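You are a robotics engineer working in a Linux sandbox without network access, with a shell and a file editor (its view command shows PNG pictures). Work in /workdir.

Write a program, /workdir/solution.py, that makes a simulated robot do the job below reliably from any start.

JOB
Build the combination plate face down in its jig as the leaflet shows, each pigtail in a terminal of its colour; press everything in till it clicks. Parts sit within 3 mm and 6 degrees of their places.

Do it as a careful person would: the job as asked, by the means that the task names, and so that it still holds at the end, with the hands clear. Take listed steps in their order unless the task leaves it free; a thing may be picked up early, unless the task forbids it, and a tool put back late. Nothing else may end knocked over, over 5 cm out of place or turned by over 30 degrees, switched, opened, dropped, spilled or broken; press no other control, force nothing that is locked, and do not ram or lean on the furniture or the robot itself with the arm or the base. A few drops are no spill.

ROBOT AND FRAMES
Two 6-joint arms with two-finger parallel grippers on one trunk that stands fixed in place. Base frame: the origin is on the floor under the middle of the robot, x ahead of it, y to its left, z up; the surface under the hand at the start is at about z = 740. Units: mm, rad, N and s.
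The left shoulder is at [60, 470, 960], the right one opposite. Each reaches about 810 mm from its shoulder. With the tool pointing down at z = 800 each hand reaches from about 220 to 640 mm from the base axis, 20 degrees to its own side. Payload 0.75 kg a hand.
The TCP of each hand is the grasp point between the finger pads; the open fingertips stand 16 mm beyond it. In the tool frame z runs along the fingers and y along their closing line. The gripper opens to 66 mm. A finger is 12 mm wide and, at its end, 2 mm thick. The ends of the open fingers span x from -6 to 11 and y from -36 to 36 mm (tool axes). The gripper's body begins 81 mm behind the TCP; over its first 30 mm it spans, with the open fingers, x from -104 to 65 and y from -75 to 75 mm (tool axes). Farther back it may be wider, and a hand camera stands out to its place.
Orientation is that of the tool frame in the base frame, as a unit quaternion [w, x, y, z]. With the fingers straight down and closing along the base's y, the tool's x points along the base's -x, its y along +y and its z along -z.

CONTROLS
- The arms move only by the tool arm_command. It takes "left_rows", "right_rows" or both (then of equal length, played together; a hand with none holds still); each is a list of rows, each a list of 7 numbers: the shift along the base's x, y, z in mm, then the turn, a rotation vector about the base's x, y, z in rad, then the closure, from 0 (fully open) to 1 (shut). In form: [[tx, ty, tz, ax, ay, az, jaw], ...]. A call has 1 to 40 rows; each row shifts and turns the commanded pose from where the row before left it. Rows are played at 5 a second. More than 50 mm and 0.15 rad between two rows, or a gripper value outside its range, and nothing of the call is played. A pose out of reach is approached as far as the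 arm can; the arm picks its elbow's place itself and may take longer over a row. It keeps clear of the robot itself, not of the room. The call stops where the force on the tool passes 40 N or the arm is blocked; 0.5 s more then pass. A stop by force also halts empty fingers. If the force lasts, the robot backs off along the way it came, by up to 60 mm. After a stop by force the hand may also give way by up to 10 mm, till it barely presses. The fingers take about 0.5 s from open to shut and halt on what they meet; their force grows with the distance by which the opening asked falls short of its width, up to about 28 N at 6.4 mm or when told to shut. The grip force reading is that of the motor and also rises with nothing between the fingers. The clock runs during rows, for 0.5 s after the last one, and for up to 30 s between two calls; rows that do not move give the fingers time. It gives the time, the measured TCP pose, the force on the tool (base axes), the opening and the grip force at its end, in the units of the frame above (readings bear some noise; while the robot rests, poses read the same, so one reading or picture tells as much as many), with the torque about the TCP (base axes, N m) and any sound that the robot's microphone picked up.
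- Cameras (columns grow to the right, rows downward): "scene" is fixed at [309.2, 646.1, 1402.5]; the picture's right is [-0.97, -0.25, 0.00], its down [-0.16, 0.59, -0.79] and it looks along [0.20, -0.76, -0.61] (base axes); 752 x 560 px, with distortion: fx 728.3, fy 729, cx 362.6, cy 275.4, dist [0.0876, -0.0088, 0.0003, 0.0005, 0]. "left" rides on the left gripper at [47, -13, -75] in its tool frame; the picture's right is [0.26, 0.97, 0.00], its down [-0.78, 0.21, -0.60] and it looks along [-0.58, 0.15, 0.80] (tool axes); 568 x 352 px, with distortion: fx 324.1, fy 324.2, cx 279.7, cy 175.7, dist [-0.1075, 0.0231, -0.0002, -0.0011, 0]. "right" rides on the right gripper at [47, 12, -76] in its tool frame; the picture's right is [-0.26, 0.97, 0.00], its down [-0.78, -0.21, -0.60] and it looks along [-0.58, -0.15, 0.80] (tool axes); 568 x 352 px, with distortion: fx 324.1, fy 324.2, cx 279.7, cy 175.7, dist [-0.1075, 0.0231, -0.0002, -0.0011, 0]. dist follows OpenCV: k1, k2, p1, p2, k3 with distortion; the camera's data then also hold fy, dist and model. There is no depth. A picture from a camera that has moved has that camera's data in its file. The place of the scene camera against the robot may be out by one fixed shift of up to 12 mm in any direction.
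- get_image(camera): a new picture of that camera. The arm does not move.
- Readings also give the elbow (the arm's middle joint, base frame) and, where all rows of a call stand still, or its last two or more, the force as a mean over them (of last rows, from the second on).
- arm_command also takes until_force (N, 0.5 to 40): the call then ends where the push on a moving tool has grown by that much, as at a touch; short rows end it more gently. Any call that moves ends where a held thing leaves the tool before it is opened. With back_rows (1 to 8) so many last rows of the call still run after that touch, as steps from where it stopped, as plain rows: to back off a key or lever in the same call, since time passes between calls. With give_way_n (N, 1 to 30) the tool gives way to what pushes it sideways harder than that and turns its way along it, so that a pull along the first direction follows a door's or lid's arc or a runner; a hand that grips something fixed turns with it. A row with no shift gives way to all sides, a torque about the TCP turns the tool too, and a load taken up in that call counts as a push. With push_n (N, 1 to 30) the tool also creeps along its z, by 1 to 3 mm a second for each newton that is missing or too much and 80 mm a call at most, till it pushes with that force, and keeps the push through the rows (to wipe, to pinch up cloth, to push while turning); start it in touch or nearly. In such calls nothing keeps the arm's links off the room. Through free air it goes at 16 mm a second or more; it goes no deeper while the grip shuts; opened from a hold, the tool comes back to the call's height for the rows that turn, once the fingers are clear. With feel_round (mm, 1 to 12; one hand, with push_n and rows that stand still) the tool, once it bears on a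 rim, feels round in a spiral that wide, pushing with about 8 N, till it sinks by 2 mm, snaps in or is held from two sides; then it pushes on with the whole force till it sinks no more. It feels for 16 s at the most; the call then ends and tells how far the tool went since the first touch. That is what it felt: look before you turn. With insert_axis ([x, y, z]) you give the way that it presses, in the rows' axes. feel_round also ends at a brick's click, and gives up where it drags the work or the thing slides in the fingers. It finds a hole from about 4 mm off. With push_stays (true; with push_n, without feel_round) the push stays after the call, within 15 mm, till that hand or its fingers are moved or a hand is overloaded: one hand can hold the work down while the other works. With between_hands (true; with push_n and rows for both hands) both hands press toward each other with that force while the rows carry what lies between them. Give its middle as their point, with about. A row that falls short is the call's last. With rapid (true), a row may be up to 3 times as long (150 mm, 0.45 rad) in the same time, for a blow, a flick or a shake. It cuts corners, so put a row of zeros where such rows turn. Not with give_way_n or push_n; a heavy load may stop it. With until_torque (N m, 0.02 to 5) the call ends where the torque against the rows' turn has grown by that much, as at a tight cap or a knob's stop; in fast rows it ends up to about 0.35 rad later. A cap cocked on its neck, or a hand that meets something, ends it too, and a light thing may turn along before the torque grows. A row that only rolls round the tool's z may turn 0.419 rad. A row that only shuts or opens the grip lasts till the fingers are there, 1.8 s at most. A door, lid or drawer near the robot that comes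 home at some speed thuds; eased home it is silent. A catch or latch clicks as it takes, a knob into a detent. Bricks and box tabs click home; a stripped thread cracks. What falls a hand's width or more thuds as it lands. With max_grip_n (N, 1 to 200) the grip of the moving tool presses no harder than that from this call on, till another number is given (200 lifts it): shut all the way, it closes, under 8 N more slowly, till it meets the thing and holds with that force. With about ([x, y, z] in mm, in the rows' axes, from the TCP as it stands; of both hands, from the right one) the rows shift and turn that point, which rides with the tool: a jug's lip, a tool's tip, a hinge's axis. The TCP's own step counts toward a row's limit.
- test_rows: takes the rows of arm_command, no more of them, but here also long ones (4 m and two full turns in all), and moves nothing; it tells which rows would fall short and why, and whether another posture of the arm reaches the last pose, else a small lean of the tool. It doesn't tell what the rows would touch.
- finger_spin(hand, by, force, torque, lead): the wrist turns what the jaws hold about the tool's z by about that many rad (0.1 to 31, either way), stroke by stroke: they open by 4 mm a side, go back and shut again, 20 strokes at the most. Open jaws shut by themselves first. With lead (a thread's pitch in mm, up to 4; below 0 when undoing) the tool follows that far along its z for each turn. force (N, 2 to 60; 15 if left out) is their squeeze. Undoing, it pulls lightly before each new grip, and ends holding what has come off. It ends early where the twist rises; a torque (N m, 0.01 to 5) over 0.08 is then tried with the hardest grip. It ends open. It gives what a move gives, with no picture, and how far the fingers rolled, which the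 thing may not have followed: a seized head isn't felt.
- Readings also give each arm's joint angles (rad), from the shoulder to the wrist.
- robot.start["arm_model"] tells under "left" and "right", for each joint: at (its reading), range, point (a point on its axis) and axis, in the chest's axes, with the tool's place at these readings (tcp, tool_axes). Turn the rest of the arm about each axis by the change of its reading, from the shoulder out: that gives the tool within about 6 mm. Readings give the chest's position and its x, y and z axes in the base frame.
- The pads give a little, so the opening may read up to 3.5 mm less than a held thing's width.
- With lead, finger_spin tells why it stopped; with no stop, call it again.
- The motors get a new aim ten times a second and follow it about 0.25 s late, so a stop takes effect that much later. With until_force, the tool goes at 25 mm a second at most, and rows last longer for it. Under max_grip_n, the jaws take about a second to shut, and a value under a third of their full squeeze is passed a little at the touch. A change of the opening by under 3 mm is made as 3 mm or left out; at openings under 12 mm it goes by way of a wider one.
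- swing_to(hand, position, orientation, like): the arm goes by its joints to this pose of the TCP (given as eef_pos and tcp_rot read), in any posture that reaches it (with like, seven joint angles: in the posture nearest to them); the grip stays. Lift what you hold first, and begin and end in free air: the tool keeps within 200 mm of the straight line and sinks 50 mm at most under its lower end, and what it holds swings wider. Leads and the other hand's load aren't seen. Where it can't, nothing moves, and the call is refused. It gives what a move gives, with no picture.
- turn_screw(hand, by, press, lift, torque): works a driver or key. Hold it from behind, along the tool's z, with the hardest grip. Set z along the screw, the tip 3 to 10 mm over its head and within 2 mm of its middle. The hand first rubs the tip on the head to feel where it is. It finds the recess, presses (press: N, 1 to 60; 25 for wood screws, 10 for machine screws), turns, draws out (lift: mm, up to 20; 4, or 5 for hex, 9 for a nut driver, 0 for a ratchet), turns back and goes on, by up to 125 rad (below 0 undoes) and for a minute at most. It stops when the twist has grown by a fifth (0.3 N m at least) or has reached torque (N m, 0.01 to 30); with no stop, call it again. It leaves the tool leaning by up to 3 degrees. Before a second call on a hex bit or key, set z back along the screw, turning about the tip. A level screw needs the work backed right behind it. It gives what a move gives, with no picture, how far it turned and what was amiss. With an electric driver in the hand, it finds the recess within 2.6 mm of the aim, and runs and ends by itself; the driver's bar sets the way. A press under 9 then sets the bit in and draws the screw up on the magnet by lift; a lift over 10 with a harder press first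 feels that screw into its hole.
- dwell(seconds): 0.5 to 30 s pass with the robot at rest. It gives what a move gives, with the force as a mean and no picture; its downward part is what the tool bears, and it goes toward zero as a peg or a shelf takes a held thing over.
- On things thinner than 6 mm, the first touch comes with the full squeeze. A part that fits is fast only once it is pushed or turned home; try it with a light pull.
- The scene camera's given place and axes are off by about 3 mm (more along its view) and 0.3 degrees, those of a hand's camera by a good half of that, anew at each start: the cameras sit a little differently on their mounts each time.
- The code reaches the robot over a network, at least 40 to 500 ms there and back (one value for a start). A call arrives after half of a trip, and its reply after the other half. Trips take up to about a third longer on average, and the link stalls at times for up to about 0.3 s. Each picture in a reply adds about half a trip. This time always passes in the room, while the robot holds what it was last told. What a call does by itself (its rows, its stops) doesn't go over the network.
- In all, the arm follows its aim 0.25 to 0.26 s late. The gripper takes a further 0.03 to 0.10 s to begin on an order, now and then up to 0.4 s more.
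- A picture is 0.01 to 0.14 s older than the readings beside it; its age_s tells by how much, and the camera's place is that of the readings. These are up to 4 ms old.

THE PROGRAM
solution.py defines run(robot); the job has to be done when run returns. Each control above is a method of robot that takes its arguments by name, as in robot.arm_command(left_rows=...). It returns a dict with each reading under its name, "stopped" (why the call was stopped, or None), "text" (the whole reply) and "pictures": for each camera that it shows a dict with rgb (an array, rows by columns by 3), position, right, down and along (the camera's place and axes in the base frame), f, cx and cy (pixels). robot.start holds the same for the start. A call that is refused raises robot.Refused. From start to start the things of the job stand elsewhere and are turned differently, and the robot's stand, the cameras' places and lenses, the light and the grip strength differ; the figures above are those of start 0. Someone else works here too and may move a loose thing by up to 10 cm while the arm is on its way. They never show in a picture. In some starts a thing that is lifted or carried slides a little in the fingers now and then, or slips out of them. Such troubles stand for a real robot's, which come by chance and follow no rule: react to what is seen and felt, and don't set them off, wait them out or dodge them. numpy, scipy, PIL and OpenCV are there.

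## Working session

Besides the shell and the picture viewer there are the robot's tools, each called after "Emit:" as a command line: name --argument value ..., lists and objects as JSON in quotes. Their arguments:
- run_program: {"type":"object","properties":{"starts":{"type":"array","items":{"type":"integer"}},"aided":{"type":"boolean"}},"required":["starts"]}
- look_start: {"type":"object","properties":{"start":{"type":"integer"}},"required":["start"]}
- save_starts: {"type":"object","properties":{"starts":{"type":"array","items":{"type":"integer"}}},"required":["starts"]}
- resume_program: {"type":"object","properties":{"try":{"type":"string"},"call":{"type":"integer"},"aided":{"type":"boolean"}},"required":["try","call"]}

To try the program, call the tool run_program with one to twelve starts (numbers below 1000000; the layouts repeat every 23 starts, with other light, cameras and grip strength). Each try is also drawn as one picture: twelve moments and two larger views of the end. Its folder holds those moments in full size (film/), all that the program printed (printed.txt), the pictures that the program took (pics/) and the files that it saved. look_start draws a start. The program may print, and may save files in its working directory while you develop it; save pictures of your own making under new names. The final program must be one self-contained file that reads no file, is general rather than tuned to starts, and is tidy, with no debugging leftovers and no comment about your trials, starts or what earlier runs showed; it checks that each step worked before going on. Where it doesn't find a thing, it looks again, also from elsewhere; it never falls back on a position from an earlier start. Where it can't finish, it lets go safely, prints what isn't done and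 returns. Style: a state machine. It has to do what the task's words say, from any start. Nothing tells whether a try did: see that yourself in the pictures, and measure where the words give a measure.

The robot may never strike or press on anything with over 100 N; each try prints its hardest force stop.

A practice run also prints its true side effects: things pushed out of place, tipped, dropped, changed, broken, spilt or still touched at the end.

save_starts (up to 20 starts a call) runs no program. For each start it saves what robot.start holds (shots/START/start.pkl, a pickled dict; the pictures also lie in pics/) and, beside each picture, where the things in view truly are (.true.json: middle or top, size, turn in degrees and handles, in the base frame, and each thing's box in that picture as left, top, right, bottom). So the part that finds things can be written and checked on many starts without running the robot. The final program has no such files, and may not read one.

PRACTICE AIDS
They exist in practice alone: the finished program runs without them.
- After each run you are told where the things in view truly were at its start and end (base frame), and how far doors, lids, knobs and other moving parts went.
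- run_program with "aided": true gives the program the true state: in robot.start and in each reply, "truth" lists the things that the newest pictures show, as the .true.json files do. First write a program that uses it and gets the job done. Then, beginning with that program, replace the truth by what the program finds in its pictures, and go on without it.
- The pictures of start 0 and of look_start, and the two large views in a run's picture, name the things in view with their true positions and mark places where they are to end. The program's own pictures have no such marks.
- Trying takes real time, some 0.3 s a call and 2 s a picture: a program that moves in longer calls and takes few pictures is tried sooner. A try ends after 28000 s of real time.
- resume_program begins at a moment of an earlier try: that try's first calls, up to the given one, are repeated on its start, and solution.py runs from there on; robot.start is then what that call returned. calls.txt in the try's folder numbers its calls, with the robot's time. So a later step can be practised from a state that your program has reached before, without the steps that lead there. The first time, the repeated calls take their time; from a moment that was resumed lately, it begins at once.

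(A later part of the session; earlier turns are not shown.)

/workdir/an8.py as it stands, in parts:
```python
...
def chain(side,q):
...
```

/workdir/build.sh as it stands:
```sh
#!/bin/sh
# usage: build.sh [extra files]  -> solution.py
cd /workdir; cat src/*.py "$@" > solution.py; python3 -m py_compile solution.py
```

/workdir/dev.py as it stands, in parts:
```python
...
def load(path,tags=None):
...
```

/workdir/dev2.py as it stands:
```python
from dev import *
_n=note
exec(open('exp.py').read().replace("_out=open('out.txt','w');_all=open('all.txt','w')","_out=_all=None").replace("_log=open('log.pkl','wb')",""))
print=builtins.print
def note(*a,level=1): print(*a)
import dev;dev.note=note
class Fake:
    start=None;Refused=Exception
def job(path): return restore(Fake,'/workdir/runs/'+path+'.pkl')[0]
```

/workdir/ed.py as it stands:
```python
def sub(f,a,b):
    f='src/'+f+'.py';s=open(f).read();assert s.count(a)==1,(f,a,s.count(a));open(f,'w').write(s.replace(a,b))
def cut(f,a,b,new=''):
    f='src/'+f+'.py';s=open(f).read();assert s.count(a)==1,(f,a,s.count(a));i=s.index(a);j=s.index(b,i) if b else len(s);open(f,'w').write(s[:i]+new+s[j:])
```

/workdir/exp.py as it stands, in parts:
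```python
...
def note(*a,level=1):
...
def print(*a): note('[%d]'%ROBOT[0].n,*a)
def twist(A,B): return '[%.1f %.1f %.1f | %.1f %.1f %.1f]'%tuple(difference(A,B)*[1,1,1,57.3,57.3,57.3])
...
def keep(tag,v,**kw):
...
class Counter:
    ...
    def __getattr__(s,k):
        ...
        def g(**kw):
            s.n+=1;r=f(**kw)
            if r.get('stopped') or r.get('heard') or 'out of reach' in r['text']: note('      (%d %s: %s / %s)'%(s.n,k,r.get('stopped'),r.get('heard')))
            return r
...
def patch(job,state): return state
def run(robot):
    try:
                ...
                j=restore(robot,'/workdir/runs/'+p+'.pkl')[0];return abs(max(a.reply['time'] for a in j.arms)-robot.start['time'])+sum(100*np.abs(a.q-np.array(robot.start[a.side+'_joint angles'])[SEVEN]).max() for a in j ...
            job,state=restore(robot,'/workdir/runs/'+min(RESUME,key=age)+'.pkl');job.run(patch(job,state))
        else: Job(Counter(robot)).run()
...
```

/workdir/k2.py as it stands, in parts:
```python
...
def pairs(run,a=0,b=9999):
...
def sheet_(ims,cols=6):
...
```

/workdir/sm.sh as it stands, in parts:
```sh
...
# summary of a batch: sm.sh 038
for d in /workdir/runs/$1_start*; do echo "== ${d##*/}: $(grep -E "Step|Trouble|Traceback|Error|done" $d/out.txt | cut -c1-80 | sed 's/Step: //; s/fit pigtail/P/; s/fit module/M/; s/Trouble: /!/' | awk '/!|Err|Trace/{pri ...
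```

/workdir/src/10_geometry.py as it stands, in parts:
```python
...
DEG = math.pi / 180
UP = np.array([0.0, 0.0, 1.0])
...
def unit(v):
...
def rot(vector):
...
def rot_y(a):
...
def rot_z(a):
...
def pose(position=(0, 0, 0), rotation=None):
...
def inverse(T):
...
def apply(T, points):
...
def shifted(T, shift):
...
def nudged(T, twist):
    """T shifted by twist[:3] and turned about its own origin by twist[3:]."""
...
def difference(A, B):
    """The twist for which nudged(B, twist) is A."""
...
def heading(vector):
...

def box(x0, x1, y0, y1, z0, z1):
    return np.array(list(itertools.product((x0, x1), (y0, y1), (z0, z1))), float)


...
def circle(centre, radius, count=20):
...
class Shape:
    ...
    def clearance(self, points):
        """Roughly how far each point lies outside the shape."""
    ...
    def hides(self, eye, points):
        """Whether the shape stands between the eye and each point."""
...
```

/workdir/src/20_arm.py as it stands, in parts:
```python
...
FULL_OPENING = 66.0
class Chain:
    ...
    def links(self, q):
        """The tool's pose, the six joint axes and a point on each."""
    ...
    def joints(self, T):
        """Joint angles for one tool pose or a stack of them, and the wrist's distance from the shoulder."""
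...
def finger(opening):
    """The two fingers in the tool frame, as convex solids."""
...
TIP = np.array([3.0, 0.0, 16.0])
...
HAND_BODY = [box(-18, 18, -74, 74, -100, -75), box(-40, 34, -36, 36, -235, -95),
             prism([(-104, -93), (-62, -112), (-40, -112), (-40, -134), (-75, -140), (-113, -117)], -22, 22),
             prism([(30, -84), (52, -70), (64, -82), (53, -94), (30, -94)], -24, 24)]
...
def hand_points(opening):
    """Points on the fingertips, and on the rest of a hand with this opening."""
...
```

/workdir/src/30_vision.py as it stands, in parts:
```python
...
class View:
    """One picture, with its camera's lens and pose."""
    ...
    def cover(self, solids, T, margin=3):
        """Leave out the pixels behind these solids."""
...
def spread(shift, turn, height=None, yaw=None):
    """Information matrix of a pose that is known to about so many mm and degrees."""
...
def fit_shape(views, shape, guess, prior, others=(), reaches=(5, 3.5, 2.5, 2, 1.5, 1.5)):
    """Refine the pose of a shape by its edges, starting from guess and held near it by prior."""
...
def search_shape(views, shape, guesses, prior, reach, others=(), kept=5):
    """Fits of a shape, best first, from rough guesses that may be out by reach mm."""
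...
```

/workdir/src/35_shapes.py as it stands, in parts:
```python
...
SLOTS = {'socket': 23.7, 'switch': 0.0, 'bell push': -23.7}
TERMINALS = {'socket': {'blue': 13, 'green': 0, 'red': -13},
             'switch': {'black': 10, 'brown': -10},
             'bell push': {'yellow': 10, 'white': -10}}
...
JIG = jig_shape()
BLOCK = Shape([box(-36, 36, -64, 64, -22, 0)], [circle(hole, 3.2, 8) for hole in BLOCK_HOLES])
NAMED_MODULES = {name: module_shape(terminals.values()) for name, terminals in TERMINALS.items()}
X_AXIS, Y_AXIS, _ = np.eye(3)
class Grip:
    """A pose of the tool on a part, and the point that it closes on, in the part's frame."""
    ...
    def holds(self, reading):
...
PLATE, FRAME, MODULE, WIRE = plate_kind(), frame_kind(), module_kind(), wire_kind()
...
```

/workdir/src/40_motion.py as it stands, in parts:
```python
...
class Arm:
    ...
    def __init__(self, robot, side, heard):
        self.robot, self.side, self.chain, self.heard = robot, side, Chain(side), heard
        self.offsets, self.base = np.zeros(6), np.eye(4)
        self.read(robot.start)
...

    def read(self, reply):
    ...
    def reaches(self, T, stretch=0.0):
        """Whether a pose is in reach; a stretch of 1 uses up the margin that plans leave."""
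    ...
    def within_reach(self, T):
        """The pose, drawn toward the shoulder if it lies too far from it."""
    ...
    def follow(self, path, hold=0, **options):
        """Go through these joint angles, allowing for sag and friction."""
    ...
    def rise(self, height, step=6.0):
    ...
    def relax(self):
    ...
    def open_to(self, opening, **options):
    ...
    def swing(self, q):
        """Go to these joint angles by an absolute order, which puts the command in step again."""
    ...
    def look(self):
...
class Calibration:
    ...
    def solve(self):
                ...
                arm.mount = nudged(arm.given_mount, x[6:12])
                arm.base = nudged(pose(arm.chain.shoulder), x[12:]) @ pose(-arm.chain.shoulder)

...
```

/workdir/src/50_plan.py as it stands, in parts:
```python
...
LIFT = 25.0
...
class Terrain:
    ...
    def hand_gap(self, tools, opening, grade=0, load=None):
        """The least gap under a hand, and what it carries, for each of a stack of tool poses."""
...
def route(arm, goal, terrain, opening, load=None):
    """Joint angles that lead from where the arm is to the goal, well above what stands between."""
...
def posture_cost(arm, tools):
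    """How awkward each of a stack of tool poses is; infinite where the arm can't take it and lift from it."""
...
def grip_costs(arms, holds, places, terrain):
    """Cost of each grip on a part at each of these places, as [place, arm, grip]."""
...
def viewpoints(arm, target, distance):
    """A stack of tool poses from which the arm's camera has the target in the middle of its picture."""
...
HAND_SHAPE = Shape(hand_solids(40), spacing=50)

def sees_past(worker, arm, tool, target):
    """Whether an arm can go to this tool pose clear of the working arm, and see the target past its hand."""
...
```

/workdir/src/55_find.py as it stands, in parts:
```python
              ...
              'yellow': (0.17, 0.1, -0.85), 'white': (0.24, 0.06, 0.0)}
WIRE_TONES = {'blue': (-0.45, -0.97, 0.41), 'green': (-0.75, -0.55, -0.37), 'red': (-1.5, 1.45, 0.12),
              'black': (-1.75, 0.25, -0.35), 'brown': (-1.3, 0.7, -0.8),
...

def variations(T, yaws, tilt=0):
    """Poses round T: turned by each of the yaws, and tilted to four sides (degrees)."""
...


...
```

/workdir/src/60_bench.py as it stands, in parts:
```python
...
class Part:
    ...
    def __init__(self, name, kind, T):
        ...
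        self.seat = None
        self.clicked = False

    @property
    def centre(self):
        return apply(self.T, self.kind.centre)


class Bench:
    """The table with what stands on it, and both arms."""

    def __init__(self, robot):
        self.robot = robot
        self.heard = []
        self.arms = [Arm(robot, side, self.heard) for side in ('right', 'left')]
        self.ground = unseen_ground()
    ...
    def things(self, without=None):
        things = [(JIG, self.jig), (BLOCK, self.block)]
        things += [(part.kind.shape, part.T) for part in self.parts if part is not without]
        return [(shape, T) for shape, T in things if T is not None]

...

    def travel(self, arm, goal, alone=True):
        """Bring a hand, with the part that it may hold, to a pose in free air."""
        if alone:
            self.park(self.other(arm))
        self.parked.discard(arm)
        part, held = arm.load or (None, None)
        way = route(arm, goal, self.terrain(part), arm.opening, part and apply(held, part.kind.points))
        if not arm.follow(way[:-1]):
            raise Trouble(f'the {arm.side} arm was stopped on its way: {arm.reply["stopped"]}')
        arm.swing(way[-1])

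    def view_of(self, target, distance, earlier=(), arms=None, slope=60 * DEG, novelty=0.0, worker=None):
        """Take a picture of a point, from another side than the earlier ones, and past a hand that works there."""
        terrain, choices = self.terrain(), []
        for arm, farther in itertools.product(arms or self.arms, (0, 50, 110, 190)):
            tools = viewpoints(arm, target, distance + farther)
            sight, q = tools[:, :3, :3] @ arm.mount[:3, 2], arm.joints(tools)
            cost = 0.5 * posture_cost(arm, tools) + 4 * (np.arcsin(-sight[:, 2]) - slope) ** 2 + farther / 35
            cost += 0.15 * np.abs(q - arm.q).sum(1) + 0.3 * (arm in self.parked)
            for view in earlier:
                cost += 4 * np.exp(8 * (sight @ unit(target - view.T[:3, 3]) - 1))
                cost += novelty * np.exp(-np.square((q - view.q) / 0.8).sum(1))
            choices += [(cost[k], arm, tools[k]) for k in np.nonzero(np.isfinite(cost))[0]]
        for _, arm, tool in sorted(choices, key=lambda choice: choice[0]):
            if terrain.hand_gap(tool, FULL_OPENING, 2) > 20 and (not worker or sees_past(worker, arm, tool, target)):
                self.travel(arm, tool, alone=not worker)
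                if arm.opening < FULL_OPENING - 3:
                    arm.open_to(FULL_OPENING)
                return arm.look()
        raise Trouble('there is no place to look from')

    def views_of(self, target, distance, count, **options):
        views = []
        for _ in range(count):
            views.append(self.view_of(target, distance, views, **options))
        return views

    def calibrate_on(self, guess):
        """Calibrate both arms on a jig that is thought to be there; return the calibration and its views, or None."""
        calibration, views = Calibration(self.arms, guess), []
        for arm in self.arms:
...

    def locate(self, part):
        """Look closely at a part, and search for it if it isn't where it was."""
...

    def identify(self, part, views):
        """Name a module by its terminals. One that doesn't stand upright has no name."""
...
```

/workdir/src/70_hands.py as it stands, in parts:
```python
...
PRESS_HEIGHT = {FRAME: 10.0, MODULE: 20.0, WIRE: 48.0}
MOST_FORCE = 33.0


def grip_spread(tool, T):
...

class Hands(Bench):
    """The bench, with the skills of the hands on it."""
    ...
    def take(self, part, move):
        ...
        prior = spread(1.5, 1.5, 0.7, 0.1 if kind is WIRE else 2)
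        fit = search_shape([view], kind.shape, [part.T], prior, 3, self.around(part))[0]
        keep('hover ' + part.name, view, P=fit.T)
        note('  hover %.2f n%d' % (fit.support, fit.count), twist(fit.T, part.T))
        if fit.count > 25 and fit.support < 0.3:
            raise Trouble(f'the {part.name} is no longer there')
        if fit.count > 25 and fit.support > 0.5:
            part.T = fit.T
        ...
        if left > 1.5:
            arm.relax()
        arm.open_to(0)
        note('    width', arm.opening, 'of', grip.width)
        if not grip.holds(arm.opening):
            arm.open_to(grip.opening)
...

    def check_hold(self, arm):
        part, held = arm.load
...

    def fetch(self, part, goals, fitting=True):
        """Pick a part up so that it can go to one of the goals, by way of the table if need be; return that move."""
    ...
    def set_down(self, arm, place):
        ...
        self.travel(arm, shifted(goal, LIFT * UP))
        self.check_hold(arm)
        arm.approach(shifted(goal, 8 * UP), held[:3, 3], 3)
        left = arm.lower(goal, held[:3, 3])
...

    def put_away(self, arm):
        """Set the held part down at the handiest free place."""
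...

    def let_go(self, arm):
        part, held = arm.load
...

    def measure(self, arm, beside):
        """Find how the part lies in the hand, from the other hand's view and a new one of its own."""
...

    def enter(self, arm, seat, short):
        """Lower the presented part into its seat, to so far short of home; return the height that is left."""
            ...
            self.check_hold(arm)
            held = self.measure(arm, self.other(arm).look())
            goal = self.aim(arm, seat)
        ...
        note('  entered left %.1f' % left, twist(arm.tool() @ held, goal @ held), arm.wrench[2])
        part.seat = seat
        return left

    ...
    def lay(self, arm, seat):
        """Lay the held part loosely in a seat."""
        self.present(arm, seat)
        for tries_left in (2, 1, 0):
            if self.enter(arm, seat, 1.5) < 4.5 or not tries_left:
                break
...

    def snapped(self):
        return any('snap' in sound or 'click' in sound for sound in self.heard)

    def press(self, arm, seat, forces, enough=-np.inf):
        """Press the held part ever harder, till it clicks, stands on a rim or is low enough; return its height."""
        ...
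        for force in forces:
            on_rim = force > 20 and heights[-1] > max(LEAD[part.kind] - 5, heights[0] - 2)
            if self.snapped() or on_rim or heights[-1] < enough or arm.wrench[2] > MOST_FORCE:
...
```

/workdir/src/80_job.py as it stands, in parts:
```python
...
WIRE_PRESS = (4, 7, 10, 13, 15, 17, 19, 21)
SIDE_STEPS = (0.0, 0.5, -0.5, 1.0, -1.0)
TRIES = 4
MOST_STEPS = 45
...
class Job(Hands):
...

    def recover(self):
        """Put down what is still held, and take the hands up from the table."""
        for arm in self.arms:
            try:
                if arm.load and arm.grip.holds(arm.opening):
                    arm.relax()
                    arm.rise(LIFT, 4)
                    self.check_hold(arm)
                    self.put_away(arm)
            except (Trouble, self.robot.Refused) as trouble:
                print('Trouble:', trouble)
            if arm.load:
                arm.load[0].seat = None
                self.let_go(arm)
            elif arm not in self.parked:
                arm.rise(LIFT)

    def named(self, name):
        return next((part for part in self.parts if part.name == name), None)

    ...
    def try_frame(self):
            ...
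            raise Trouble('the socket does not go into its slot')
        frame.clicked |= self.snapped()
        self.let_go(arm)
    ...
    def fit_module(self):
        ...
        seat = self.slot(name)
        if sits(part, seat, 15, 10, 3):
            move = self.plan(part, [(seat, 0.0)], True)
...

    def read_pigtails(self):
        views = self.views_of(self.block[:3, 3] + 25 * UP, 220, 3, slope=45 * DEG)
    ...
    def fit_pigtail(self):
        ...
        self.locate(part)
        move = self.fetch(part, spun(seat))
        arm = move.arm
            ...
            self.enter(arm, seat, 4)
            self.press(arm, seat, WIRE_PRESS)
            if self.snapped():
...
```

```bash
cd /workdir; cp -r src src_038; python - <<'E'
from ed import *
# ---- arm footing
sub('40_motion',"self.offsets, self.base = np.zeros(6), np.eye(4)","self.offsets = np.zeros(6)\n        self.base = self.footing = np.eye(4)")
sub('40_motion',"arm.base = nudged(pose","arm.base = arm.footing = nudged(pose")
# ---- geometry
sub('10_geometry',"def box(",'''def straightened(T, point):
    """The pose, turned about one of its points till its steepest axis is plumb."""
    axis = T[:3, np.argmax(np.abs(T[2, :3]))]
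    turn = np.cross(axis, UP * np.sign(axis[2]))
    return nudged(T @ pose(point), np.r_[0, 0, 0, turn * np.arcsin(min(np.linalg.norm(turn), 1))
                                         / max(np.linalg.norm(turn), 1e-9)]) @ inverse(pose(point))


def box(''')
# ---- sees_past
cut('50_plan',"def sees_past(",None,'''def sees_past(worker, q, arm, tool, target):
    """Whether an arm can go to this tool pose clear of the worker, posed by q, and see the target past its hand."""
    into, (elbow, wrist) = inverse(worker.tool(q)), worker.chain.links(q)[2][2:4]
    if HAND_SHAPE.hides(apply(into @ tool, arm.mount[:3, 3]), apply(into, circle(target, 10, 6))).mean() > 0.3:
        return False
    points = np.vstack(hand_points(FULL_OPENING))[::4]
    for way in np.linspace(arm.joints(tool), arm.q, 5)[:-1]:
        world = apply(arm.tool(way), points)
        forearm = np.linalg.norm(world[:, None] - np.linspace(elbow, wrist, 8), axis=-1).min()
        if forearm < 90 or HAND_SHAPE.clearance(apply(into, world)).min() < 30:
            return False
    return True


def crowding(sights, target, posts):
    """For each line of sight to a target: how many of these upright posts stand in line with it."""
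    across = unit(np.cross(sights, UP))
    return np.exp(-np.square(across @ (np.reshape(posts, (-1, 3)) - target).T / 6)).sum(1)
''')
# ---- bench
sub('60_bench','''        return apply(self.T, self.kind.centre)
''','''        return apply(self.T, self.kind.centre)

    @property
    def shape(self):
        return NAMED_MODULES.get(self.name, self.kind.shape)

    @property
    def colour(self):
        return self.name.split()[0]
''')
sub('60_bench',"things += [(part.kind.shape, part.T)","things += [(part.shape, part.T)")
cut('60_bench',"    def travel(","    def views_of(",'''    def travel(self, arm, goal, alone=True):
        """Bring a hand, with the part that it may hold, to a pose in free air."""
        if alone:
            self.park(self.other(arm))
        self.parked.discard(arm)
        part, held = arm.load or (None, None)
        arm.base, terrain = arm.footing, self.terrain(part)
        for _ in range(3):
            way = route(arm, goal, terrain, arm.opening, part and apply(held, part.kind.points))
            if arm.follow(way[:-1]):
                arm.swing(way[-1])
                return
            if part:
                self.check_hold(arm)
            arm.rise(10)
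        raise Trouble(f'the {arm.side} arm was stopped on its way: {arm.reply["stopped"]}')

    def check_hold(self, arm):
        part, held = arm.load
        part.T = arm.tool() @ held
        if not arm.grip.holds(arm.opening):
            arm.load = part.seat = None
            raise Trouble(f'the {part.name} slipped out of the fingers')

    def view_of(self, target, distance, earlier=(), arms=None, slope=60 * DEG, novelty=0.0, dislike=None, fits=None):
        """Take a picture of a point, from another side than the earlier ones.

        dislike gives an extra cost for lines of sight; fits tells where a hand may go while the other one stays.
        """
        terrain, choices = self.terrain(), []
        for arm, farther in itertools.product(arms or self.arms, (0, 50, 110, 190)):
            tools = viewpoints(arm, target, distance + farther)
            sight, q = tools[:, :3, :3] @ arm.mount[:3, 2], arm.joints(tools)
            cost = 0.5 * posture_cost(arm, tools) + 4 * (np.arcsin(-sight[:, 2]) - slope) ** 2 + farther / 35
            cost += 0.15 * np.abs(q - arm.q).sum(1) + 0.3 * (arm in self.parked)
            if dislike:
                cost += dislike(unit(target - apply_all(tools, arm.mount[:3, 3])))
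            for view in earlier:
                cost += 4 * np.exp(8 * (sight @ unit(target - view.T[:3, 3]) - 1))
                cost += novelty * np.exp(-np.square((q - view.q) / 0.8).sum(1))
            choices += [(cost[k], arm, tools[k]) for k in np.nonzero(np.isfinite(cost))[0]]
        for _, arm, tool in sorted(choices, key=lambda choice: choice[0]):
            if terrain.hand_gap(tool, FULL_OPENING, 2) > 20 and (not fits or fits(tool)):
                self.travel(arm, tool, alone=not fits)
                if arm.opening < FULL_OPENING - 3:
                    arm.open_to(FULL_OPENING)
                return arm.look()
        raise Trouble('there is no place to look from')

    def posts(self, without):
        """Where the pigtails stand that may get in the way of seeing another one."""
        return [part.centre for part in self.of_kind(WIRE) if part is not without]

''')
sub('60_bench',"apply_all(tools, arm.mount[:3, 3])","(tools @ arm.mount)[:, :3, 3]")
cut('60_bench',"    def locate(","    def identify(",'''    def fit(self, part, views, guesses, prior, reach):
        """The best fit of a part near these guesses."""
        if part.kind is not WIRE:
            return search_shape(views, part.shape, guesses, prior, reach, self.around(part))[0]
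        for view, other in itertools.product(views, self.of_kind(WIRE)):
            if other is not part:
                view.cover(WIRE.shape.bulk, other.T, 2)
        return fit_wire(views, part.colour, guesses[0], prior, self.around(part))

    def fit_resting(self, part, views):
        """The fit of a part that nothing holds. Unless the views show clearly that it is tilted, it lies level."""
        if part.clicked:
            return self.fit(part, views, [part.T], spread(2, 0.4), 8)
        if part.kind is WIRE:
            return self.fit(part, views, [part.T], spread(2.5, 3), 8)
        guesses = variations(part.T, [0], 5)
        if part.seat is not None:
            guesses += [shifted(T, height * UP) for T in variations(part.seat, [0], 5) for height in (0, 7, 14)]
        else:
            place = pose([*part.centre[:2], apply(part.T, part.kind.points)[:, 2].min()])
            guesses += lying_poses(part.kind, place @ pose(rotation=rot_z(heading(part.T[:3, 0]))))
        free = self.fit(part, views, guesses, spread(4, 5), 8)
        level = self.fit(part, views, [straightened(free.T, part.kind.centre)], spread(4, 0.1, yaw=5), 4)
        note('    free %.2f tilt %.1f, level %.2f' % (free.support, np.arccos(np.abs(free.T[2, :3]).max()) / DEG, level.support), level=2)
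        return free if free.support > level.support + 0.06 else level

    def locate(self, part):
        """Look closely at a part, and search for it if it isn't where it was."""
        for count in (2, 3, 3):
            options = {}
            if part.kind is WIRE:
                options = dict(slope=45 * DEG, dislike=lambda sights: 2 * crowding(sights, part.centre, self.posts(part)))
            views = self.views_of(part.centre, 170, count, **options)
            fit = self.fit_resting(part, views)
            for view in views: keep('locate ' + part.name, view, P=fit.T)
            note('  locate', part.name, '%.2f n%d' % (fit.support, fit.count), apply(fit.T, part.kind.centre).round(1), 'moved', twist(fit.T, part.T))
            if fit.support > {FRAME: 0.36, WIRE: 0.3}.get(part.kind, 0.45):
                part.T = fit.T
                if part.kind is MODULE and not part.clicked:
                    self.identify(part, views)
                return
            if not part.clicked:
                self.search(part)
        raise Trouble(f'the {part.name} was not seen well')

''')
# ---- hands
sub('70_hands',"MOST_FORCE = 33.0","RIM_FORCE = {FRAME: 20.0, MODULE: 20.0, WIRE: 5.0}\nMOST_FORCE = 33.0")
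cut('70_hands',"    def check_hold(","    def fetch(")
sub('70_hands',"fit = search_shape([view], kind.shape, [part.T], prior, 3, self.around(part))[0]","fit = self.fit(part, [view], [part.T], prior, 3)")
sub('70_hands','''        if fit.count > 25 and fit.support < 0.3:
            raise Trouble(f'the {part.name} is no longer there')
        if fit.count > 25 and fit.support > 0.5:''','''        if fit.count > 25 and fit.support < (0.15 if kind is WIRE else 0.3):
            raise Trouble(f'the {part.name} is no longer there')
        if fit.count > 25 and fit.support > (0.35 if kind is WIRE else 0.5):''')
cut('70_hands',"    def put_away(","    def let_go(",'''    def handiest(self, arm, places):
        """The best of these places, pairs of a pose and a cost, for the held part as it now lies in the hand."""
        part, held = arm.load
        grip = Grip(inverse(held), arm.grip.centre, arm.grip.width, arm.grip.opening, False, 0)
        costs = grip_costs([arm], [grip], [T for T, _ in places], self.terrain(part)).ravel() + [c for _, c in places]
        if not np.isfinite(costs).any():
            raise Trouble(f'the {part.name} lies so in the hand that it cannot be placed')
        return places[np.argmin(costs)][0]

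    def put_away(self, arm):
        """Set the held part down at the handiest free place."""
        part = arm.load[0]
        part.seat = None
        self.set_down(arm, self.handiest(arm, self.stops(part, part.kind.rests[:3])))

''')
cut('70_hands',"    def measure(","    def enter(",'''    def host(self, part):
        """The shape and pose of the thing that a held part is about to go into."""
        shapes = {PLATE: [JIG], WIRE: [BLOCK, *NAMED_MODULES.values()]}.get(part.kind, [PLATE.shape])
        return min((thing for thing in self.things(part) if thing[0] in shapes),
                   key=lambda thing: np.linalg.norm(thing[1][:2, 3] - part.seat[:2, 3]))

    def anchor(self, view, part):
        """Take up what is left of an arm's error, by where its camera sees the host of a held part."""
        shape, T = self.host(part)
        others = [thing for thing in nearby(self.things(), T[:3, 3]) if thing[1] is not T]
        fit = search_shape([view], shape, [T], spread(1.2, 0.03, 0.5), 2.5, others)[0]
        note('    anchor %s %.2f n%d' % (view.arm.side, fit.support, fit.count), twist(fit.T, T), level=2)
        if fit.support > 0.45 and fit.count > 40:
            shift = T[:3, 3] - fit.T[:3, 3]
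            view.T, view.arm.base = shifted(view.T, shift), shifted(view.arm.base, shift)

    def measure(self, arm, beside):
        """Find how the part lies in the hand, from the other hand's view and a new one of its own."""
        self.check_hold(arm)
        (part, held), views = arm.load, [beside, arm.look()]
        beside.cover(finger(arm.opening) + HAND_BODY, arm.tool())
        for view in views:
            self.anchor(view, part)
        tool = arm.tool()
        if part.kind is WIRE:
            guess = tool @ between_pads(held)
            fit = self.fit(part, views, [guess], grip_spread(tool, guess), 7)
        else:
            guesses = [tool @ pose(TIP, rot_y(a * DEG)) @ pose(-TIP) @ held for a in (0, -5, 5, -12, 12, -22, 22)]
            moved = self.fit(part, views, guesses, grip_spread(tool, guesses[0]), 7)
            same = fit_shape(views, part.shape, guesses[0], spread(1, 1), self.around(part), (3, 2.5, 2, 1.5, 1.5))
            fit = moved if moved.support > same.support + 0.04 else same
        for view in views: keep('held ' + part.name, view, P=fit.T)
        note('  held %.2f n%d' % (fit.support, fit.count), twist(fit.T, tool @ held), 'dist %d' % np.linalg.norm(beside.T[:3, 3] - part.centre), 'face %.2f' % abs(unit((part.centre - beside.T[:3, 3]) * [1, 1, 0]) @ tool[:3, 1]))
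        if fit.support < (0.2 if part.kind is WIRE else 0.35):
            raise Trouble(f'the {part.name} was not seen well in the hand')
        part.T, arm.load = fit.T, (part, inverse(tool) @ fit.T)
        return arm.load[1]

    def aim(self, arm, seat):
        """The tool pose that puts the held part in its seat; it may stay a little askew where the arm is at its limits."""
        part, held = arm.load
        if part.kind is WIRE:
            seat = seat @ pose(rotation=rot_z(heading((inverse(seat) @ arm.tool() @ held)[:3, 0])))
        askew = difference(arm.tool() @ held, seat)[3:]
        for degrees in range(9):
            goal = nudged(seat, np.r_[0, 0, 0, askew * min(degrees * DEG / np.linalg.norm(askew), 1)]) @ inverse(held)
            if arm.reaches(goal, 1):
                return goal
        raise Trouble(f'the {part.name} has turned too far in the hand')

    def present(self, arm, seat):
        """Bring the held part over a seat, clear of its neighbours, and the other hand's camera beside it."""
        part, held = arm.load
        watcher, lead, goal = self.other(arm), LEAD[part.kind], seat @ inverse(held)
        height = lead + (62 if part.kind is WIRE else 20)
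        self.travel(arm, shifted(goal, height * UP))
        self.check_hold(arm)
        part.seat = seat
        stations = [(arm.q, apply(part.T, [0, 0, 5])), (arm.joints(arm.within_reach(goal)), seat[:3, 3] + (lead + 5) * UP)]
        posts = self.posts(part) if part.kind is WIRE else []

        def dislike(sights):
            return 3 * crowding(sights, seat[:3, 3], posts) + 2.5 * (unit(np.cross(sights, UP)) @ goal[:3, 1]) ** 2

        def fits(tool):
            return all(sees_past(arm, q, watcher, tool, target) for q, target in stations)

        middle = seat[:3, 3] + (lead + height + 10) / 2 * UP
        self.measure(arm, self.view_of(middle, 170, arms=[watcher], slope=35 * DEG, dislike=dislike, fits=fits))

''')
sub('70_hands','''            self.check_hold(arm)
            held = self.measure(arm, self.other(arm).look())''','''            held = self.measure(arm, self.other(arm).look())''')
sub('70_hands','''        part.seat = seat
        return left''','''        return left''')
sub('70_hands','''class Hands(Bench):''','''def between_pads(held):
    """A pigtail's pose in the tool, brought into the plane of the pads."""
    axis = held[:3, 2]
    return pose(held[:3, 3] * [1, 0, 1], rot(np.cross(axis, unit(axis * [1, 0, 1]))) @ held[:3, :3])


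class Hands(Bench):''')
sub('70_hands',"enough=-np.inf","enough=-4.0")
sub('70_hands',"on_rim = force > 20 and","on_rim = force > RIM_FORCE[part.kind] and")
sub('70_hands','''        arm.relax()
        return heights[-1]''','''        arm.relax()
        if heights[-1] < -1:
            arm.load = (part, inverse(arm.tool()) @ shifted(arm.tool() @ held, -heights[-1] * UP))
        return heights[-1]''')
sub('70_hands','''    def snapped(self):''','''    def insert(self, arm, seat, forces, enough=-4.0):
        """Press the held module past the rim of its slot, trying a little to either side; return its height."""
        self.present(arm, seat)
        for side_step in SIDE_STEPS:
            aim = seat @ pose(side_step * Y_AXIS)
            self.enter(arm, aim, 9.5)
            height = self.press(arm, aim, forces, enough)
            if self.snapped() or height < PAST_RIM:
                return height
            self.back_out(arm, aim)
        raise Trouble(f'the {arm.load[0].name} does not go into its slot')

    def snapped(self):''')
sub('70_hands',"MOST_FORCE = 33.0","MOST_FORCE = 33.0\nPAST_RIM = 11.5\nSIDE_STEPS = (0.0, 0.5, -0.5, 1.0, -1.0)")
# ---- job
sub('80_job',"SIDE_STEPS = (0.0, 0.5, -0.5, 1.0, -1.0)\n","")
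cut('80_job','''        self.present(arm, seat)
        for side_step in SIDE_STEPS:
            aim = seat @ pose((0.3''',"        frame.clicked |=","        self.insert(arm, seat @ pose(0.2 * Y_AXIS), LIGHT_PRESS, PAST_RIM)\n")
cut('80_job',"    def recover(","    def named(",'''    def recover(self):
        """Leave a part that is in its seat there, put down one that is still held, and take the hands up."""
        for arm in self.arms:
            try:
                if arm.load:
                    self.check_hold(arm)
                    part = arm.load[0]
                    if part.seat is None or part.T[2, 3] - part.seat[2, 3] > LEAD[part.kind] - 5:
                        arm.relax()
                        arm.rise(LIFT, 4)
                        self.put_away(arm)
            except (Trouble, self.robot.Refused) as trouble:
                print('Trouble:', trouble)
            if arm.load:
                self.let_go(arm)
            elif arm not in self.parked:
                arm.rise(LIFT)

''')
cut('80_job',"        if sits(part, seat, 15, 10, 3):","    def read_pigtails(",'''        if sits(part, seat, 13, 6, 3) and part.presses % 3 < 2:
            part.T = part.seat = shifted(seat, (part.T[2, 3] - seat[2, 3]) * UP)
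            move = self.plan(part, [(seat, 0.0)], True)
            self.take(part, move)
            self.press(move.arm, seat, FIRM_PRESS)
        else:
            move = self.fetch(part, [(seat, 0.0)])
            self.insert(move.arm, seat, FIRM_PRESS)
        if not self.snapped():
            self.press(move.arm, seat, FIRM_PRESS[2:])
        part.presses += 1
        self.let_go(move.arm)
        if not self.snapped():
            raise Trouble(f'the {name} did not click')
        part.clicked, part.T, part.seat = True, seat, seat
        return 'fit_module'

''')
sub('60_bench',"        self.clicked = False\n","        self.clicked = False\n        self.presses = 0\n")
cut('80_job',"        move = self.fetch(part, spun(seat))","            self.press(arm, seat, WIRE_PRESS)",'''        arm = self.fetch(part, spun(seat)).arm
        for _ in range(3):
            self.present(arm, self.handiest(arm, spun(seat)))
            self.enter(arm, seat, 4)
''')
s=open('exp.py').read()
s=s.replace("note('      (%d %s: %s / %s)'%(s.n,k,r.get('stopped'),r.get('heard')))","note('      (%d %s: %s / %s)'%(s.n,k,(r.get('stopped') or '')[:70],r.get('heard')),*([r[h+k2] for h in ('right','left') if h in (r.get('stopped') or '') for k2 in ('_wrist_force','_joint angles')]))")
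s=s.replace("job.run(patch(job,state))","upgrade(job);job.run(patch(job,state))").replace("def run(robot):","def upgrade(job):\n    for a in job.arms: a.__dict__.setdefault('footing',a.base)\n    for p in job.parts: p.__dict__.setdefault('presses',0)\ndef run(robot):")
open('exp.py','w').write(s)
E
grep -n "Step: read pig\|Step: fit pig" runs/038_start{1,7,9,12,20,11}/out.txt | awk -F'[:\\[\\]]' '{printf "%s %s; ", $1,$4}' | sed 's/runs.038_//g; s/.out.txt//g' | cut -c1-1200; cat res.py; sed -n '/^def unit/,/^$/p' src/10_geometry.py
```

```text
start1 788; start1 800; start1 896; start1 959; start1 1020; start1 1090; start1 1143; start1 1207; start1 1272; start1 1345; start1 1605; start7 766; start7 778; start7 836; start7 893; start7 946; start7 1004; start7 1194; start7 1308; start7 1388; start7 1615; start9 563; start9 574; start9 653; start9 708; start9 761; start9 828; start9 895; start9 968; start9 1100; start9 1207; start9 1351; start9 1407; start12 928; start12 940; start12 1015; start12 1088; start12 1340; start12 1413; start12 1554; start12 1613; start12 1722; start20 832; start20 844; start20 895; start20 952; start20 1017; start20 1069; start20 1130; start20 1274; start20 1356; start20 1456; start11 797; start11 809; start11 880; start11 967; 
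RESUME=['036_start9/ck697']
def patch(job,state):
    for n in SLOTS: p=job.named(n);p.clicked=True
    f=job.named('frame');f.T=f.seat=job.frame_seats([job.frame_turn()])[0]
    for n in SLOTS: p=job.named(n);p.T=p.seat=job.slot(n)
    return state
def unit(v):
    v = np.asarray(v, float)
    return v / np.linalg.norm(v, axis=-1, keepdims=True)
```

```bash
cd /workdir; cat > res.py <<'E'
RESUME=['038_start9/ck761','038_start12/ck1088','038_start7/ck1004','038_start20/ck1130']
E
./build.sh exp.py res.py; cat > k5.py <<'E'
from k2 import *
import dev
for run,a,b in (('038_start9',830,1030),('038_start12',1100,1200)):
  for J,w,o,first in pairs(run,a,b):
    part=J.named(o.tag[5:]);part.T=o.d['P'];part.seat=J.terminal([n for n in SLOTS if part.colour in TERMINALS[n]][0],part.colour);out=[]
    for v in (w,o):
        v.arm=[x for x in J.arms if x.side==v.d['side']][0];dev.note=lambda *a,**k:out.append(' '.join(map(str,a))[11:].split('|')[0]);globals()['note']=dev.note;J.anchor(v,part)
    print(o.d['n'],part.colour,*out)
E
python k5.py
```

```text
865 brown left 0.78 n124 [0.1 -0.2 -0.1  right 0.61 n45 [0.0 -1.4 -0.1 
875 brown left 0.78 n124 [-0.1 -0.4 0.0  right 0.92 n116 [-1.0 -1.5 -0.2 
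881 brown left 0.77 n124 [-0.1 -0.4 -0.0  right 0.90 n84 [-1.2 -1.4 0.0 
932 yellow left 0.84 n138 [-1.1 0.2 -0.2  right 0.91 n13 [-1.6 1.5 0.1 
940 yellow left 0.84 n138 [-1.2 0.2 -0.3  right 0.96 n108 [-1.0 -0.7 -0.4 
944 yellow left 0.85 n138 [-1.1 0.2 -0.3  right 0.92 n131 [-1.0 -0.6 -0.4 
950 yellow left 0.83 n137 [-1.7 0.2 -0.3  right 0.95 n106 [-1.6 -0.4 -0.5 
1005 white left 0.74 n103 [0.4 1.1 -0.1  right 0.88 n69 [-0.1 0.5 0.0 
1010 white left 0.72 n103 [0.3 1.0 -0.2  right 0.76 n154 [-0.3 0.5 -0.3 
1030 white left 0.71 n101 [0.3 0.9 -0.1  right 0.81 n157 [-0.3 0.3 -0.3 
1145 red left 0.60 n221 [0.2 0.8 -0.3  right 0.90 n151 [-0.8 -1.1 -0.1 
1151 red left 0.60 n220 [0.3 1.2 -0.4  right 0.88 n114 [-0.9 -0.4 -0.0 
1158 red left 0.59 n220 [0.2 0.8 -0.3  right 0.89 n103 [-1.2 -0.9 0.0 
1165 red left 0.60 n220 [0.2 0.9 -0.3  right 0.85 n106 [-1.2 -1.0 0.0 
1189 red left 0.60 n223 [0.5 0.6 -0.3  right 0.85 n143 [-0.5 -1.2 0.0 
1199 red left 0.61 n223 [0.5 0.5 -0.3  right 0.83 n67 [-0.8 -1.4 -0.0 
```

Emit:
resume_program --try "038_start9" --call 761

```text
start 9: the program ran to its end; ended at 1764 s after 342 calls; force stops 0; side effects: none; picture: runs/039_start9/film.png
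truly, at the start (base frame, mm): white face plate middle [377.0, 196.0, 753.0], turned 158.0 degrees; black module frame middle [597.0, 317.0, 759.0], turned -46.0 degrees; white socket module middle [348.0, -57.0, 751.0], turned -10.0 degrees; cream switch module middle [324.0, 72.0, 751.0], turned -81.0 degrees; grey bell push module middle [397.0, 95.0, 751.0], turned -48.0 degrees; blue pigtail middle [548.0, -68.0, 788.0], turned -90.0 degrees; green pigtail middle [549.0, -100.0, 788.0], turned -90.0 degrees; red pigtail middle [511.0, -67.0, 788.0], turned -90.0 degrees; black pigtail middle [548.0, -132.0, 788.0], turned -90.0 degrees; brown pigtail middle [511.0, -98.0, 788.0], turned -90.0 degrees; yellow pigtail middle [547.0, -164.0, 788.0], turned -90.0 degrees; white pigtail middle [512.0, -132.0, 788.0], turned -90.0 degrees; third blue terminal lever middle [443.0, -264.0, 776.0], turned to 60.0 degrees (shut 0.0, open 60.0); third orange terminal lever middle [460.0, -256.0, 776.0], turned to 60.0 degrees (shut 0.0, open 60.0); second blue terminal lever middle [452.0, -282.0, 776.0], turned to 60.0 degrees (shut 0.0, open 60.0); second orange terminal lever middle [469.0, -274.0, 776.0], turned to 60.0 degrees (shut 0.0, open 60.0)
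truly, at the end (base frame, mm): white face plate middle [490.0, 70.0, 762.0], turned 90.0 degrees; black module frame middle [490.0, 70.0, 768.0], turned -90.0 degrees; white socket module middle [490.0, 94.0, 775.0], turned -90.0 degrees; cream switch module middle [490.0, 70.0, 775.0], turned -90.0 degrees; grey bell push module middle [489.0, 46.0, 775.0], turned -90.0 degrees; blue pigtail middle [503.0, 94.0, 819.0], turned -19.0 degrees; green pigtail middle [490.0, 94.0, 819.0], turned -45.0 degrees; red pigtail middle [477.0, 94.0, 819.0], turned -43.0 degrees; black pigtail middle [499.0, 70.0, 819.0], turned -41.0 degrees; brown pigtail middle [479.0, 70.0, 819.0], turned -35.0 degrees; yellow pigtail middle [499.0, 46.0, 819.0], turned -96.0 degrees; white pigtail middle [479.0, 46.0, 819.0], turned -43.0 degrees; first blue terminal lever middle [460.0, -299.0, 776.0], turned to 60.0 degrees (shut 0.0, open 60.0); second blue terminal lever middle [452.0, -282.0, 776.0], turned to 60.0 degrees (shut 0.0, open 60.0); third blue terminal lever middle [443.0, -264.0, 776.0], turned to 60.0 degrees (shut 0.0, open 60.0); first orange terminal lever middle [477.0, -292.0, 776.0], turned to 60.0 degrees (shut 0.0, open 60.0)
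truly, parts that move: third blue terminal lever turns from 0 (shut) to 60 (open) degrees: 60 at the start, 60 to 60 on the way, 60 at the end; third orange terminal lever turns from 0 (shut) to 60 (open) degrees: 60 at the start, 60 to 60 on the way, 60 at the end; second blue terminal lever turns from 0 (shut) to 60 (open) degrees: 60 at the start, 60 to 60 on the way, 60 at the end; second orange terminal lever turns from 0 (shut) to 60 (open) degrees: 60 at the start, 60 to 60 on the way, 60 at the end; first orange terminal lever turns from 0 (shut) to 60 (open) degrees: 60 at the start, 60 to 60 on the way, 60 at the end; first blue terminal lever turns from 0 (shut) to 60 (open) degrees: 60 at the start, 60 to 60 on the way, 60 at the end
```

```bash
cd /workdir; head -42 runs/039_start9/out.txt | grep -v "sits plate\|locate plate" | cut -c1-120; cat > ws.sh <<'E'
#!/bin/sh
# wire insertion summary: ws.sh 039
for d in /workdir/runs/$1_start*; do echo -n "${d##*/}: "; awk '/Step: fit pigtail/{p=1} p&&/locate .* pigtail/{c=substr($2,1,3)} p&&/entered left/{l=$3} p&&/pressed/{s=($0~/snap/)?"":" FAIL"; printf "%s(l%s F%s%s) ", c,l,$2,s}' $d/out.txt; echo; done
E
chmod +x ws.sh; ./ws.sh 039; tail -22 runs/039_start9/out.txt | cut -c1-110
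```

```text
[761] Step: fit pigtail
  locate black pigtail 0.66 n65 [ 547.  -133.9  787.6] moved [-0.1 0.0 -0.1 | -0.1 -0.1 -0.1]
  move right cost 2.7 width 3.5 own 1.0 lean [36, 35] True [500.  68. 780.]
  hover 0.90 n19 [-0.2 0.2 -0.1 | -0.4 -0.2 -0.0]
  take miss 0.7 left -0.0 [0.9 -1.4 0.0 | 0.2 0.1 0.2]
    width 2.0 of 3.5
  held 0.74 n54 [-0.4 -1.8 1.3 | -0.7 0.5 -0.5] dist 248 face 0.93
  held 0.73 n49 [0.7 -0.0 0.3 | 0.4 -0.6 -1.1] dist 276 face 0.93
  enter miss 0.8 [-0.7 0.2 15.5 | 0.1 0.1 -0.2]
  entered left 12.2 [1.9 1.4 12.2 | 0.7 -0.5 -0.1] 2.3
      (820 arm_command:  / snap)
  pressed 15 Fz 15 [12.2  2.5  2.4  1.9  0.7] ['snap']
[824] Step: fit pigtail
  locate brown pigtail 0.74 n66 [ 510.3 -100.1  787.6] moved [0.2 0.2 0.8 | 0.2 -0.2 -1.1]
  move right cost 1.8 width 3.5 own 0.0 lean [37, 35] True [479.  68. 780.]
  hover 0.72 n18 [0.1 0.4 0.0 | 0.2 0.3 0.0]
  take miss 0.7 left 0.0 [0.6 -1.7 -0.0 | 0.6 -0.1 0.2]
    width 2.0 of 3.5
  held 0.52 n39 [0.1 0.1 2.1 | 1.2 -1.0 0.2] dist 199 face 0.94
  held 0.43 n36 [-0.6 0.0 -0.5 | -1.1 1.0 0.1] dist 220 face 0.94
  held 0.50 n36 [0.6 -0.1 -0.0 | 0.1 -0.4 -0.3] dist 217 face 0.94
  enter miss 0.4 [-0.2 0.4 16.8 | 0.1 -0.2 -0.1]
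  entered left 4.7 [0.2 0.1 4.7 | 0.5 -0.6 0.0] 2.7
      (889 arm_command:  / snap)
  pressed 13 Fz 12 [4.7 2.2 2.1 0.9] ['snap']
[893] Step: fit pigtail
  locate yellow pigtail 0.77 n53 [ 546.  -165.7  788.2] moved [-0.2 -0.7 0.5 | -0.6 0.3 -1.0]
  move right cost 1.4 width 3.5 own 0.0 lean [31, 30] True [500.  44. 780.]
  hover 0.92 n49 [0.4 -1.7 0.1 | -0.4 -1.2 -0.0]
  take miss 0.6 left -0.7 [-0.8 0.3 -0.7 | -0.3 0.1 0.0]
    width 2.0 of 3.5
  held 0.78 n37 [1.4 4.0 -0.0 | 1.7 -0.8 0.2] dist 194 face 0.97
  held 0.79 n32 [-0.4 -1.0 1.0 | -0.4 0.1 -0.3] dist 215 face 0.97
  enter miss 0.4 [-0.4 -0.1 14.7 | -0.1 0.6 -0.1]
  entered left 3.7 [2.0 2.0 3.7 | 0.4 0.1 -0.0] 3.7
      (955 arm_command:  / snap)
039_start9: bla(l12.2 F15) bro(l4.7 F13) yel(l3.7 F10) whi(l7.8 F13) 
  pressed 13 Fz 15 [ 7.8 -0.  -0.3 -1.7] ['snap']
[1033] Step: fit pigtail
[1033] Step: check
  locate plate 0.93 n635 [489.1  68.6 763. ] moved [-0.8 -0.2 1.1 | -0.1 0.2 -0.2]
  sits plate [-0.4 0.3 1.1 | -0.1 0.2 -0.2]
  locate socket 0.83 n622 [489.3  92.3 776.2] moved [0.3 -0.1 -0.3 | -0.5 -0.1 0.1]
  locate blue pigtail 0.69 n59 [502.4  92.3 819.1] moved [0.4 0.2 0.6 | 0.1 -0.1 -0.0]
  sits blue pigtail [0.0 0.2 0.6 | 0.1 -0.1 0.0]
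  locate green pigtail 0.67 n60 [489.4  92.3 818.9] moved [0.4 0.1 0.4 | 0.1 0.0 0.0]
  sits green pigtail [0.1 0.1 0.4 | 0.1 0.0 -0.0]
  locate red pigtail 0.62 n59 [476.3  92.5 818.6] moved [0.3 -0.0 0.1 | 0.0 -0.1 0.0]
  sits red pigtail [-0.0 0.1 0.1 | 0.0 -0.1 0.0]
  locate switch 0.81 n407 [489.2  68.4 776. ] moved [0.6 0.1 -0.5 | -0.1 -0.0 0.2]
  locate black pigtail 0.62 n52 [499.1  67.9 818.5] moved [0.4 -0.0 -0.0 | 0.3 0.2 -0.0]
  sits black pigtail [-0.1 -0.4 -0.0 | 0.3 0.2 -0.0]
  locate brown pigtail 0.32 n51 [478.8  68.1 818.6] moved [0.1 -0.2 0.1 | 0.1 0.0 0.0]
  sits brown pigtail [-0.4 -0.4 0.1 | 0.1 0.0 -0.0]
  locate bell push 0.75 n457 [489.2  44.5 776.1] moved [0.6 -0.6 -0.4 | 0.0 -0.0 0.3]
  locate yellow pigtail 0.70 n55 [499.   44.4 818.6] moved [0.5 -0.7 0.1 | -0.2 -0.1 0.0]
  sits yellow pigtail [-0.2 -0.1 0.1 | -0.2 -0.1 -0.0]
  locate white pigtail 0.55 n61 [479.   44.4 818.8] moved [0.4 -0.7 0.3 | 0.1 -0.0 -0.0]
  sits white pigtail [-0.2 -0.2 0.3 | 0.1 -0.0 0.0]
```

```bash
cd /workdir; python - <<'E'
from ed import *
cut('55_find',"WIRE_TONES = ","def variations","""WIRE_TONES = {'blue': (-0.38, -0.9, 0.44), 'green': (-0.7, -0.42, -0.35), 'red': (-1.35, 1.38, 0.12),
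              'black': (-1.62, 0.33, -0.4), 'brown': (-1.15, 0.65, -0.7),
              'yellow': (-0.1, 0.26, -1.5), 'white': (0.06, 0.16, -0.02)}


""")
E
ls runs/038_start1/pics | tail -4; ls runs/038_start1/pics | wc -l; cat > k6.py <<'E'
from k2 import *
from PIL import Image
def lastviews(run,count):
    n=max(int(f[2:-4]) for f in os.listdir('runs/'+run) if f.startswith('ck'));J=job('%s/ck%d'%(run,n));upgrade(J);vs=[]
    for f in sorted(glob.glob('runs/%s/pics/*.png'%run)+glob.glob('runs/%s/pics/*.jpg'%run),key=lambda f:int(f.split('/')[-1].split('_')[0]))[-count:]:
        d=json.load(open(f[:-4]+'.json'));d['rgb']=np.array(Image.open(f).convert('RGB'));v=View(d);a=[a for a in J.arms if a.side in f.split('/')[-1]][0]
        v.arm=a;v.q=a.chain.joints(v.T@inverse(a.given_mount))[0];v.T=a.tool(v.q)@a.mount;v.cover(finger(66),a.tool(v.q),7);vs.append(v)
    return J,vs
if __name__=='__main__':
    ims=[]
    for run in ('038_start1','038_start7','038_start11'):
        J,vs=lastviews(run,4);ims+=[np.ascontiguousarray(v.rgb[:,:,::-1]) for v in vs[::2]]
    sheet_(ims,2)
E
python k6.py
```

```text
971_right.json
971_right.png
974_right.json
974_right.png
516
```

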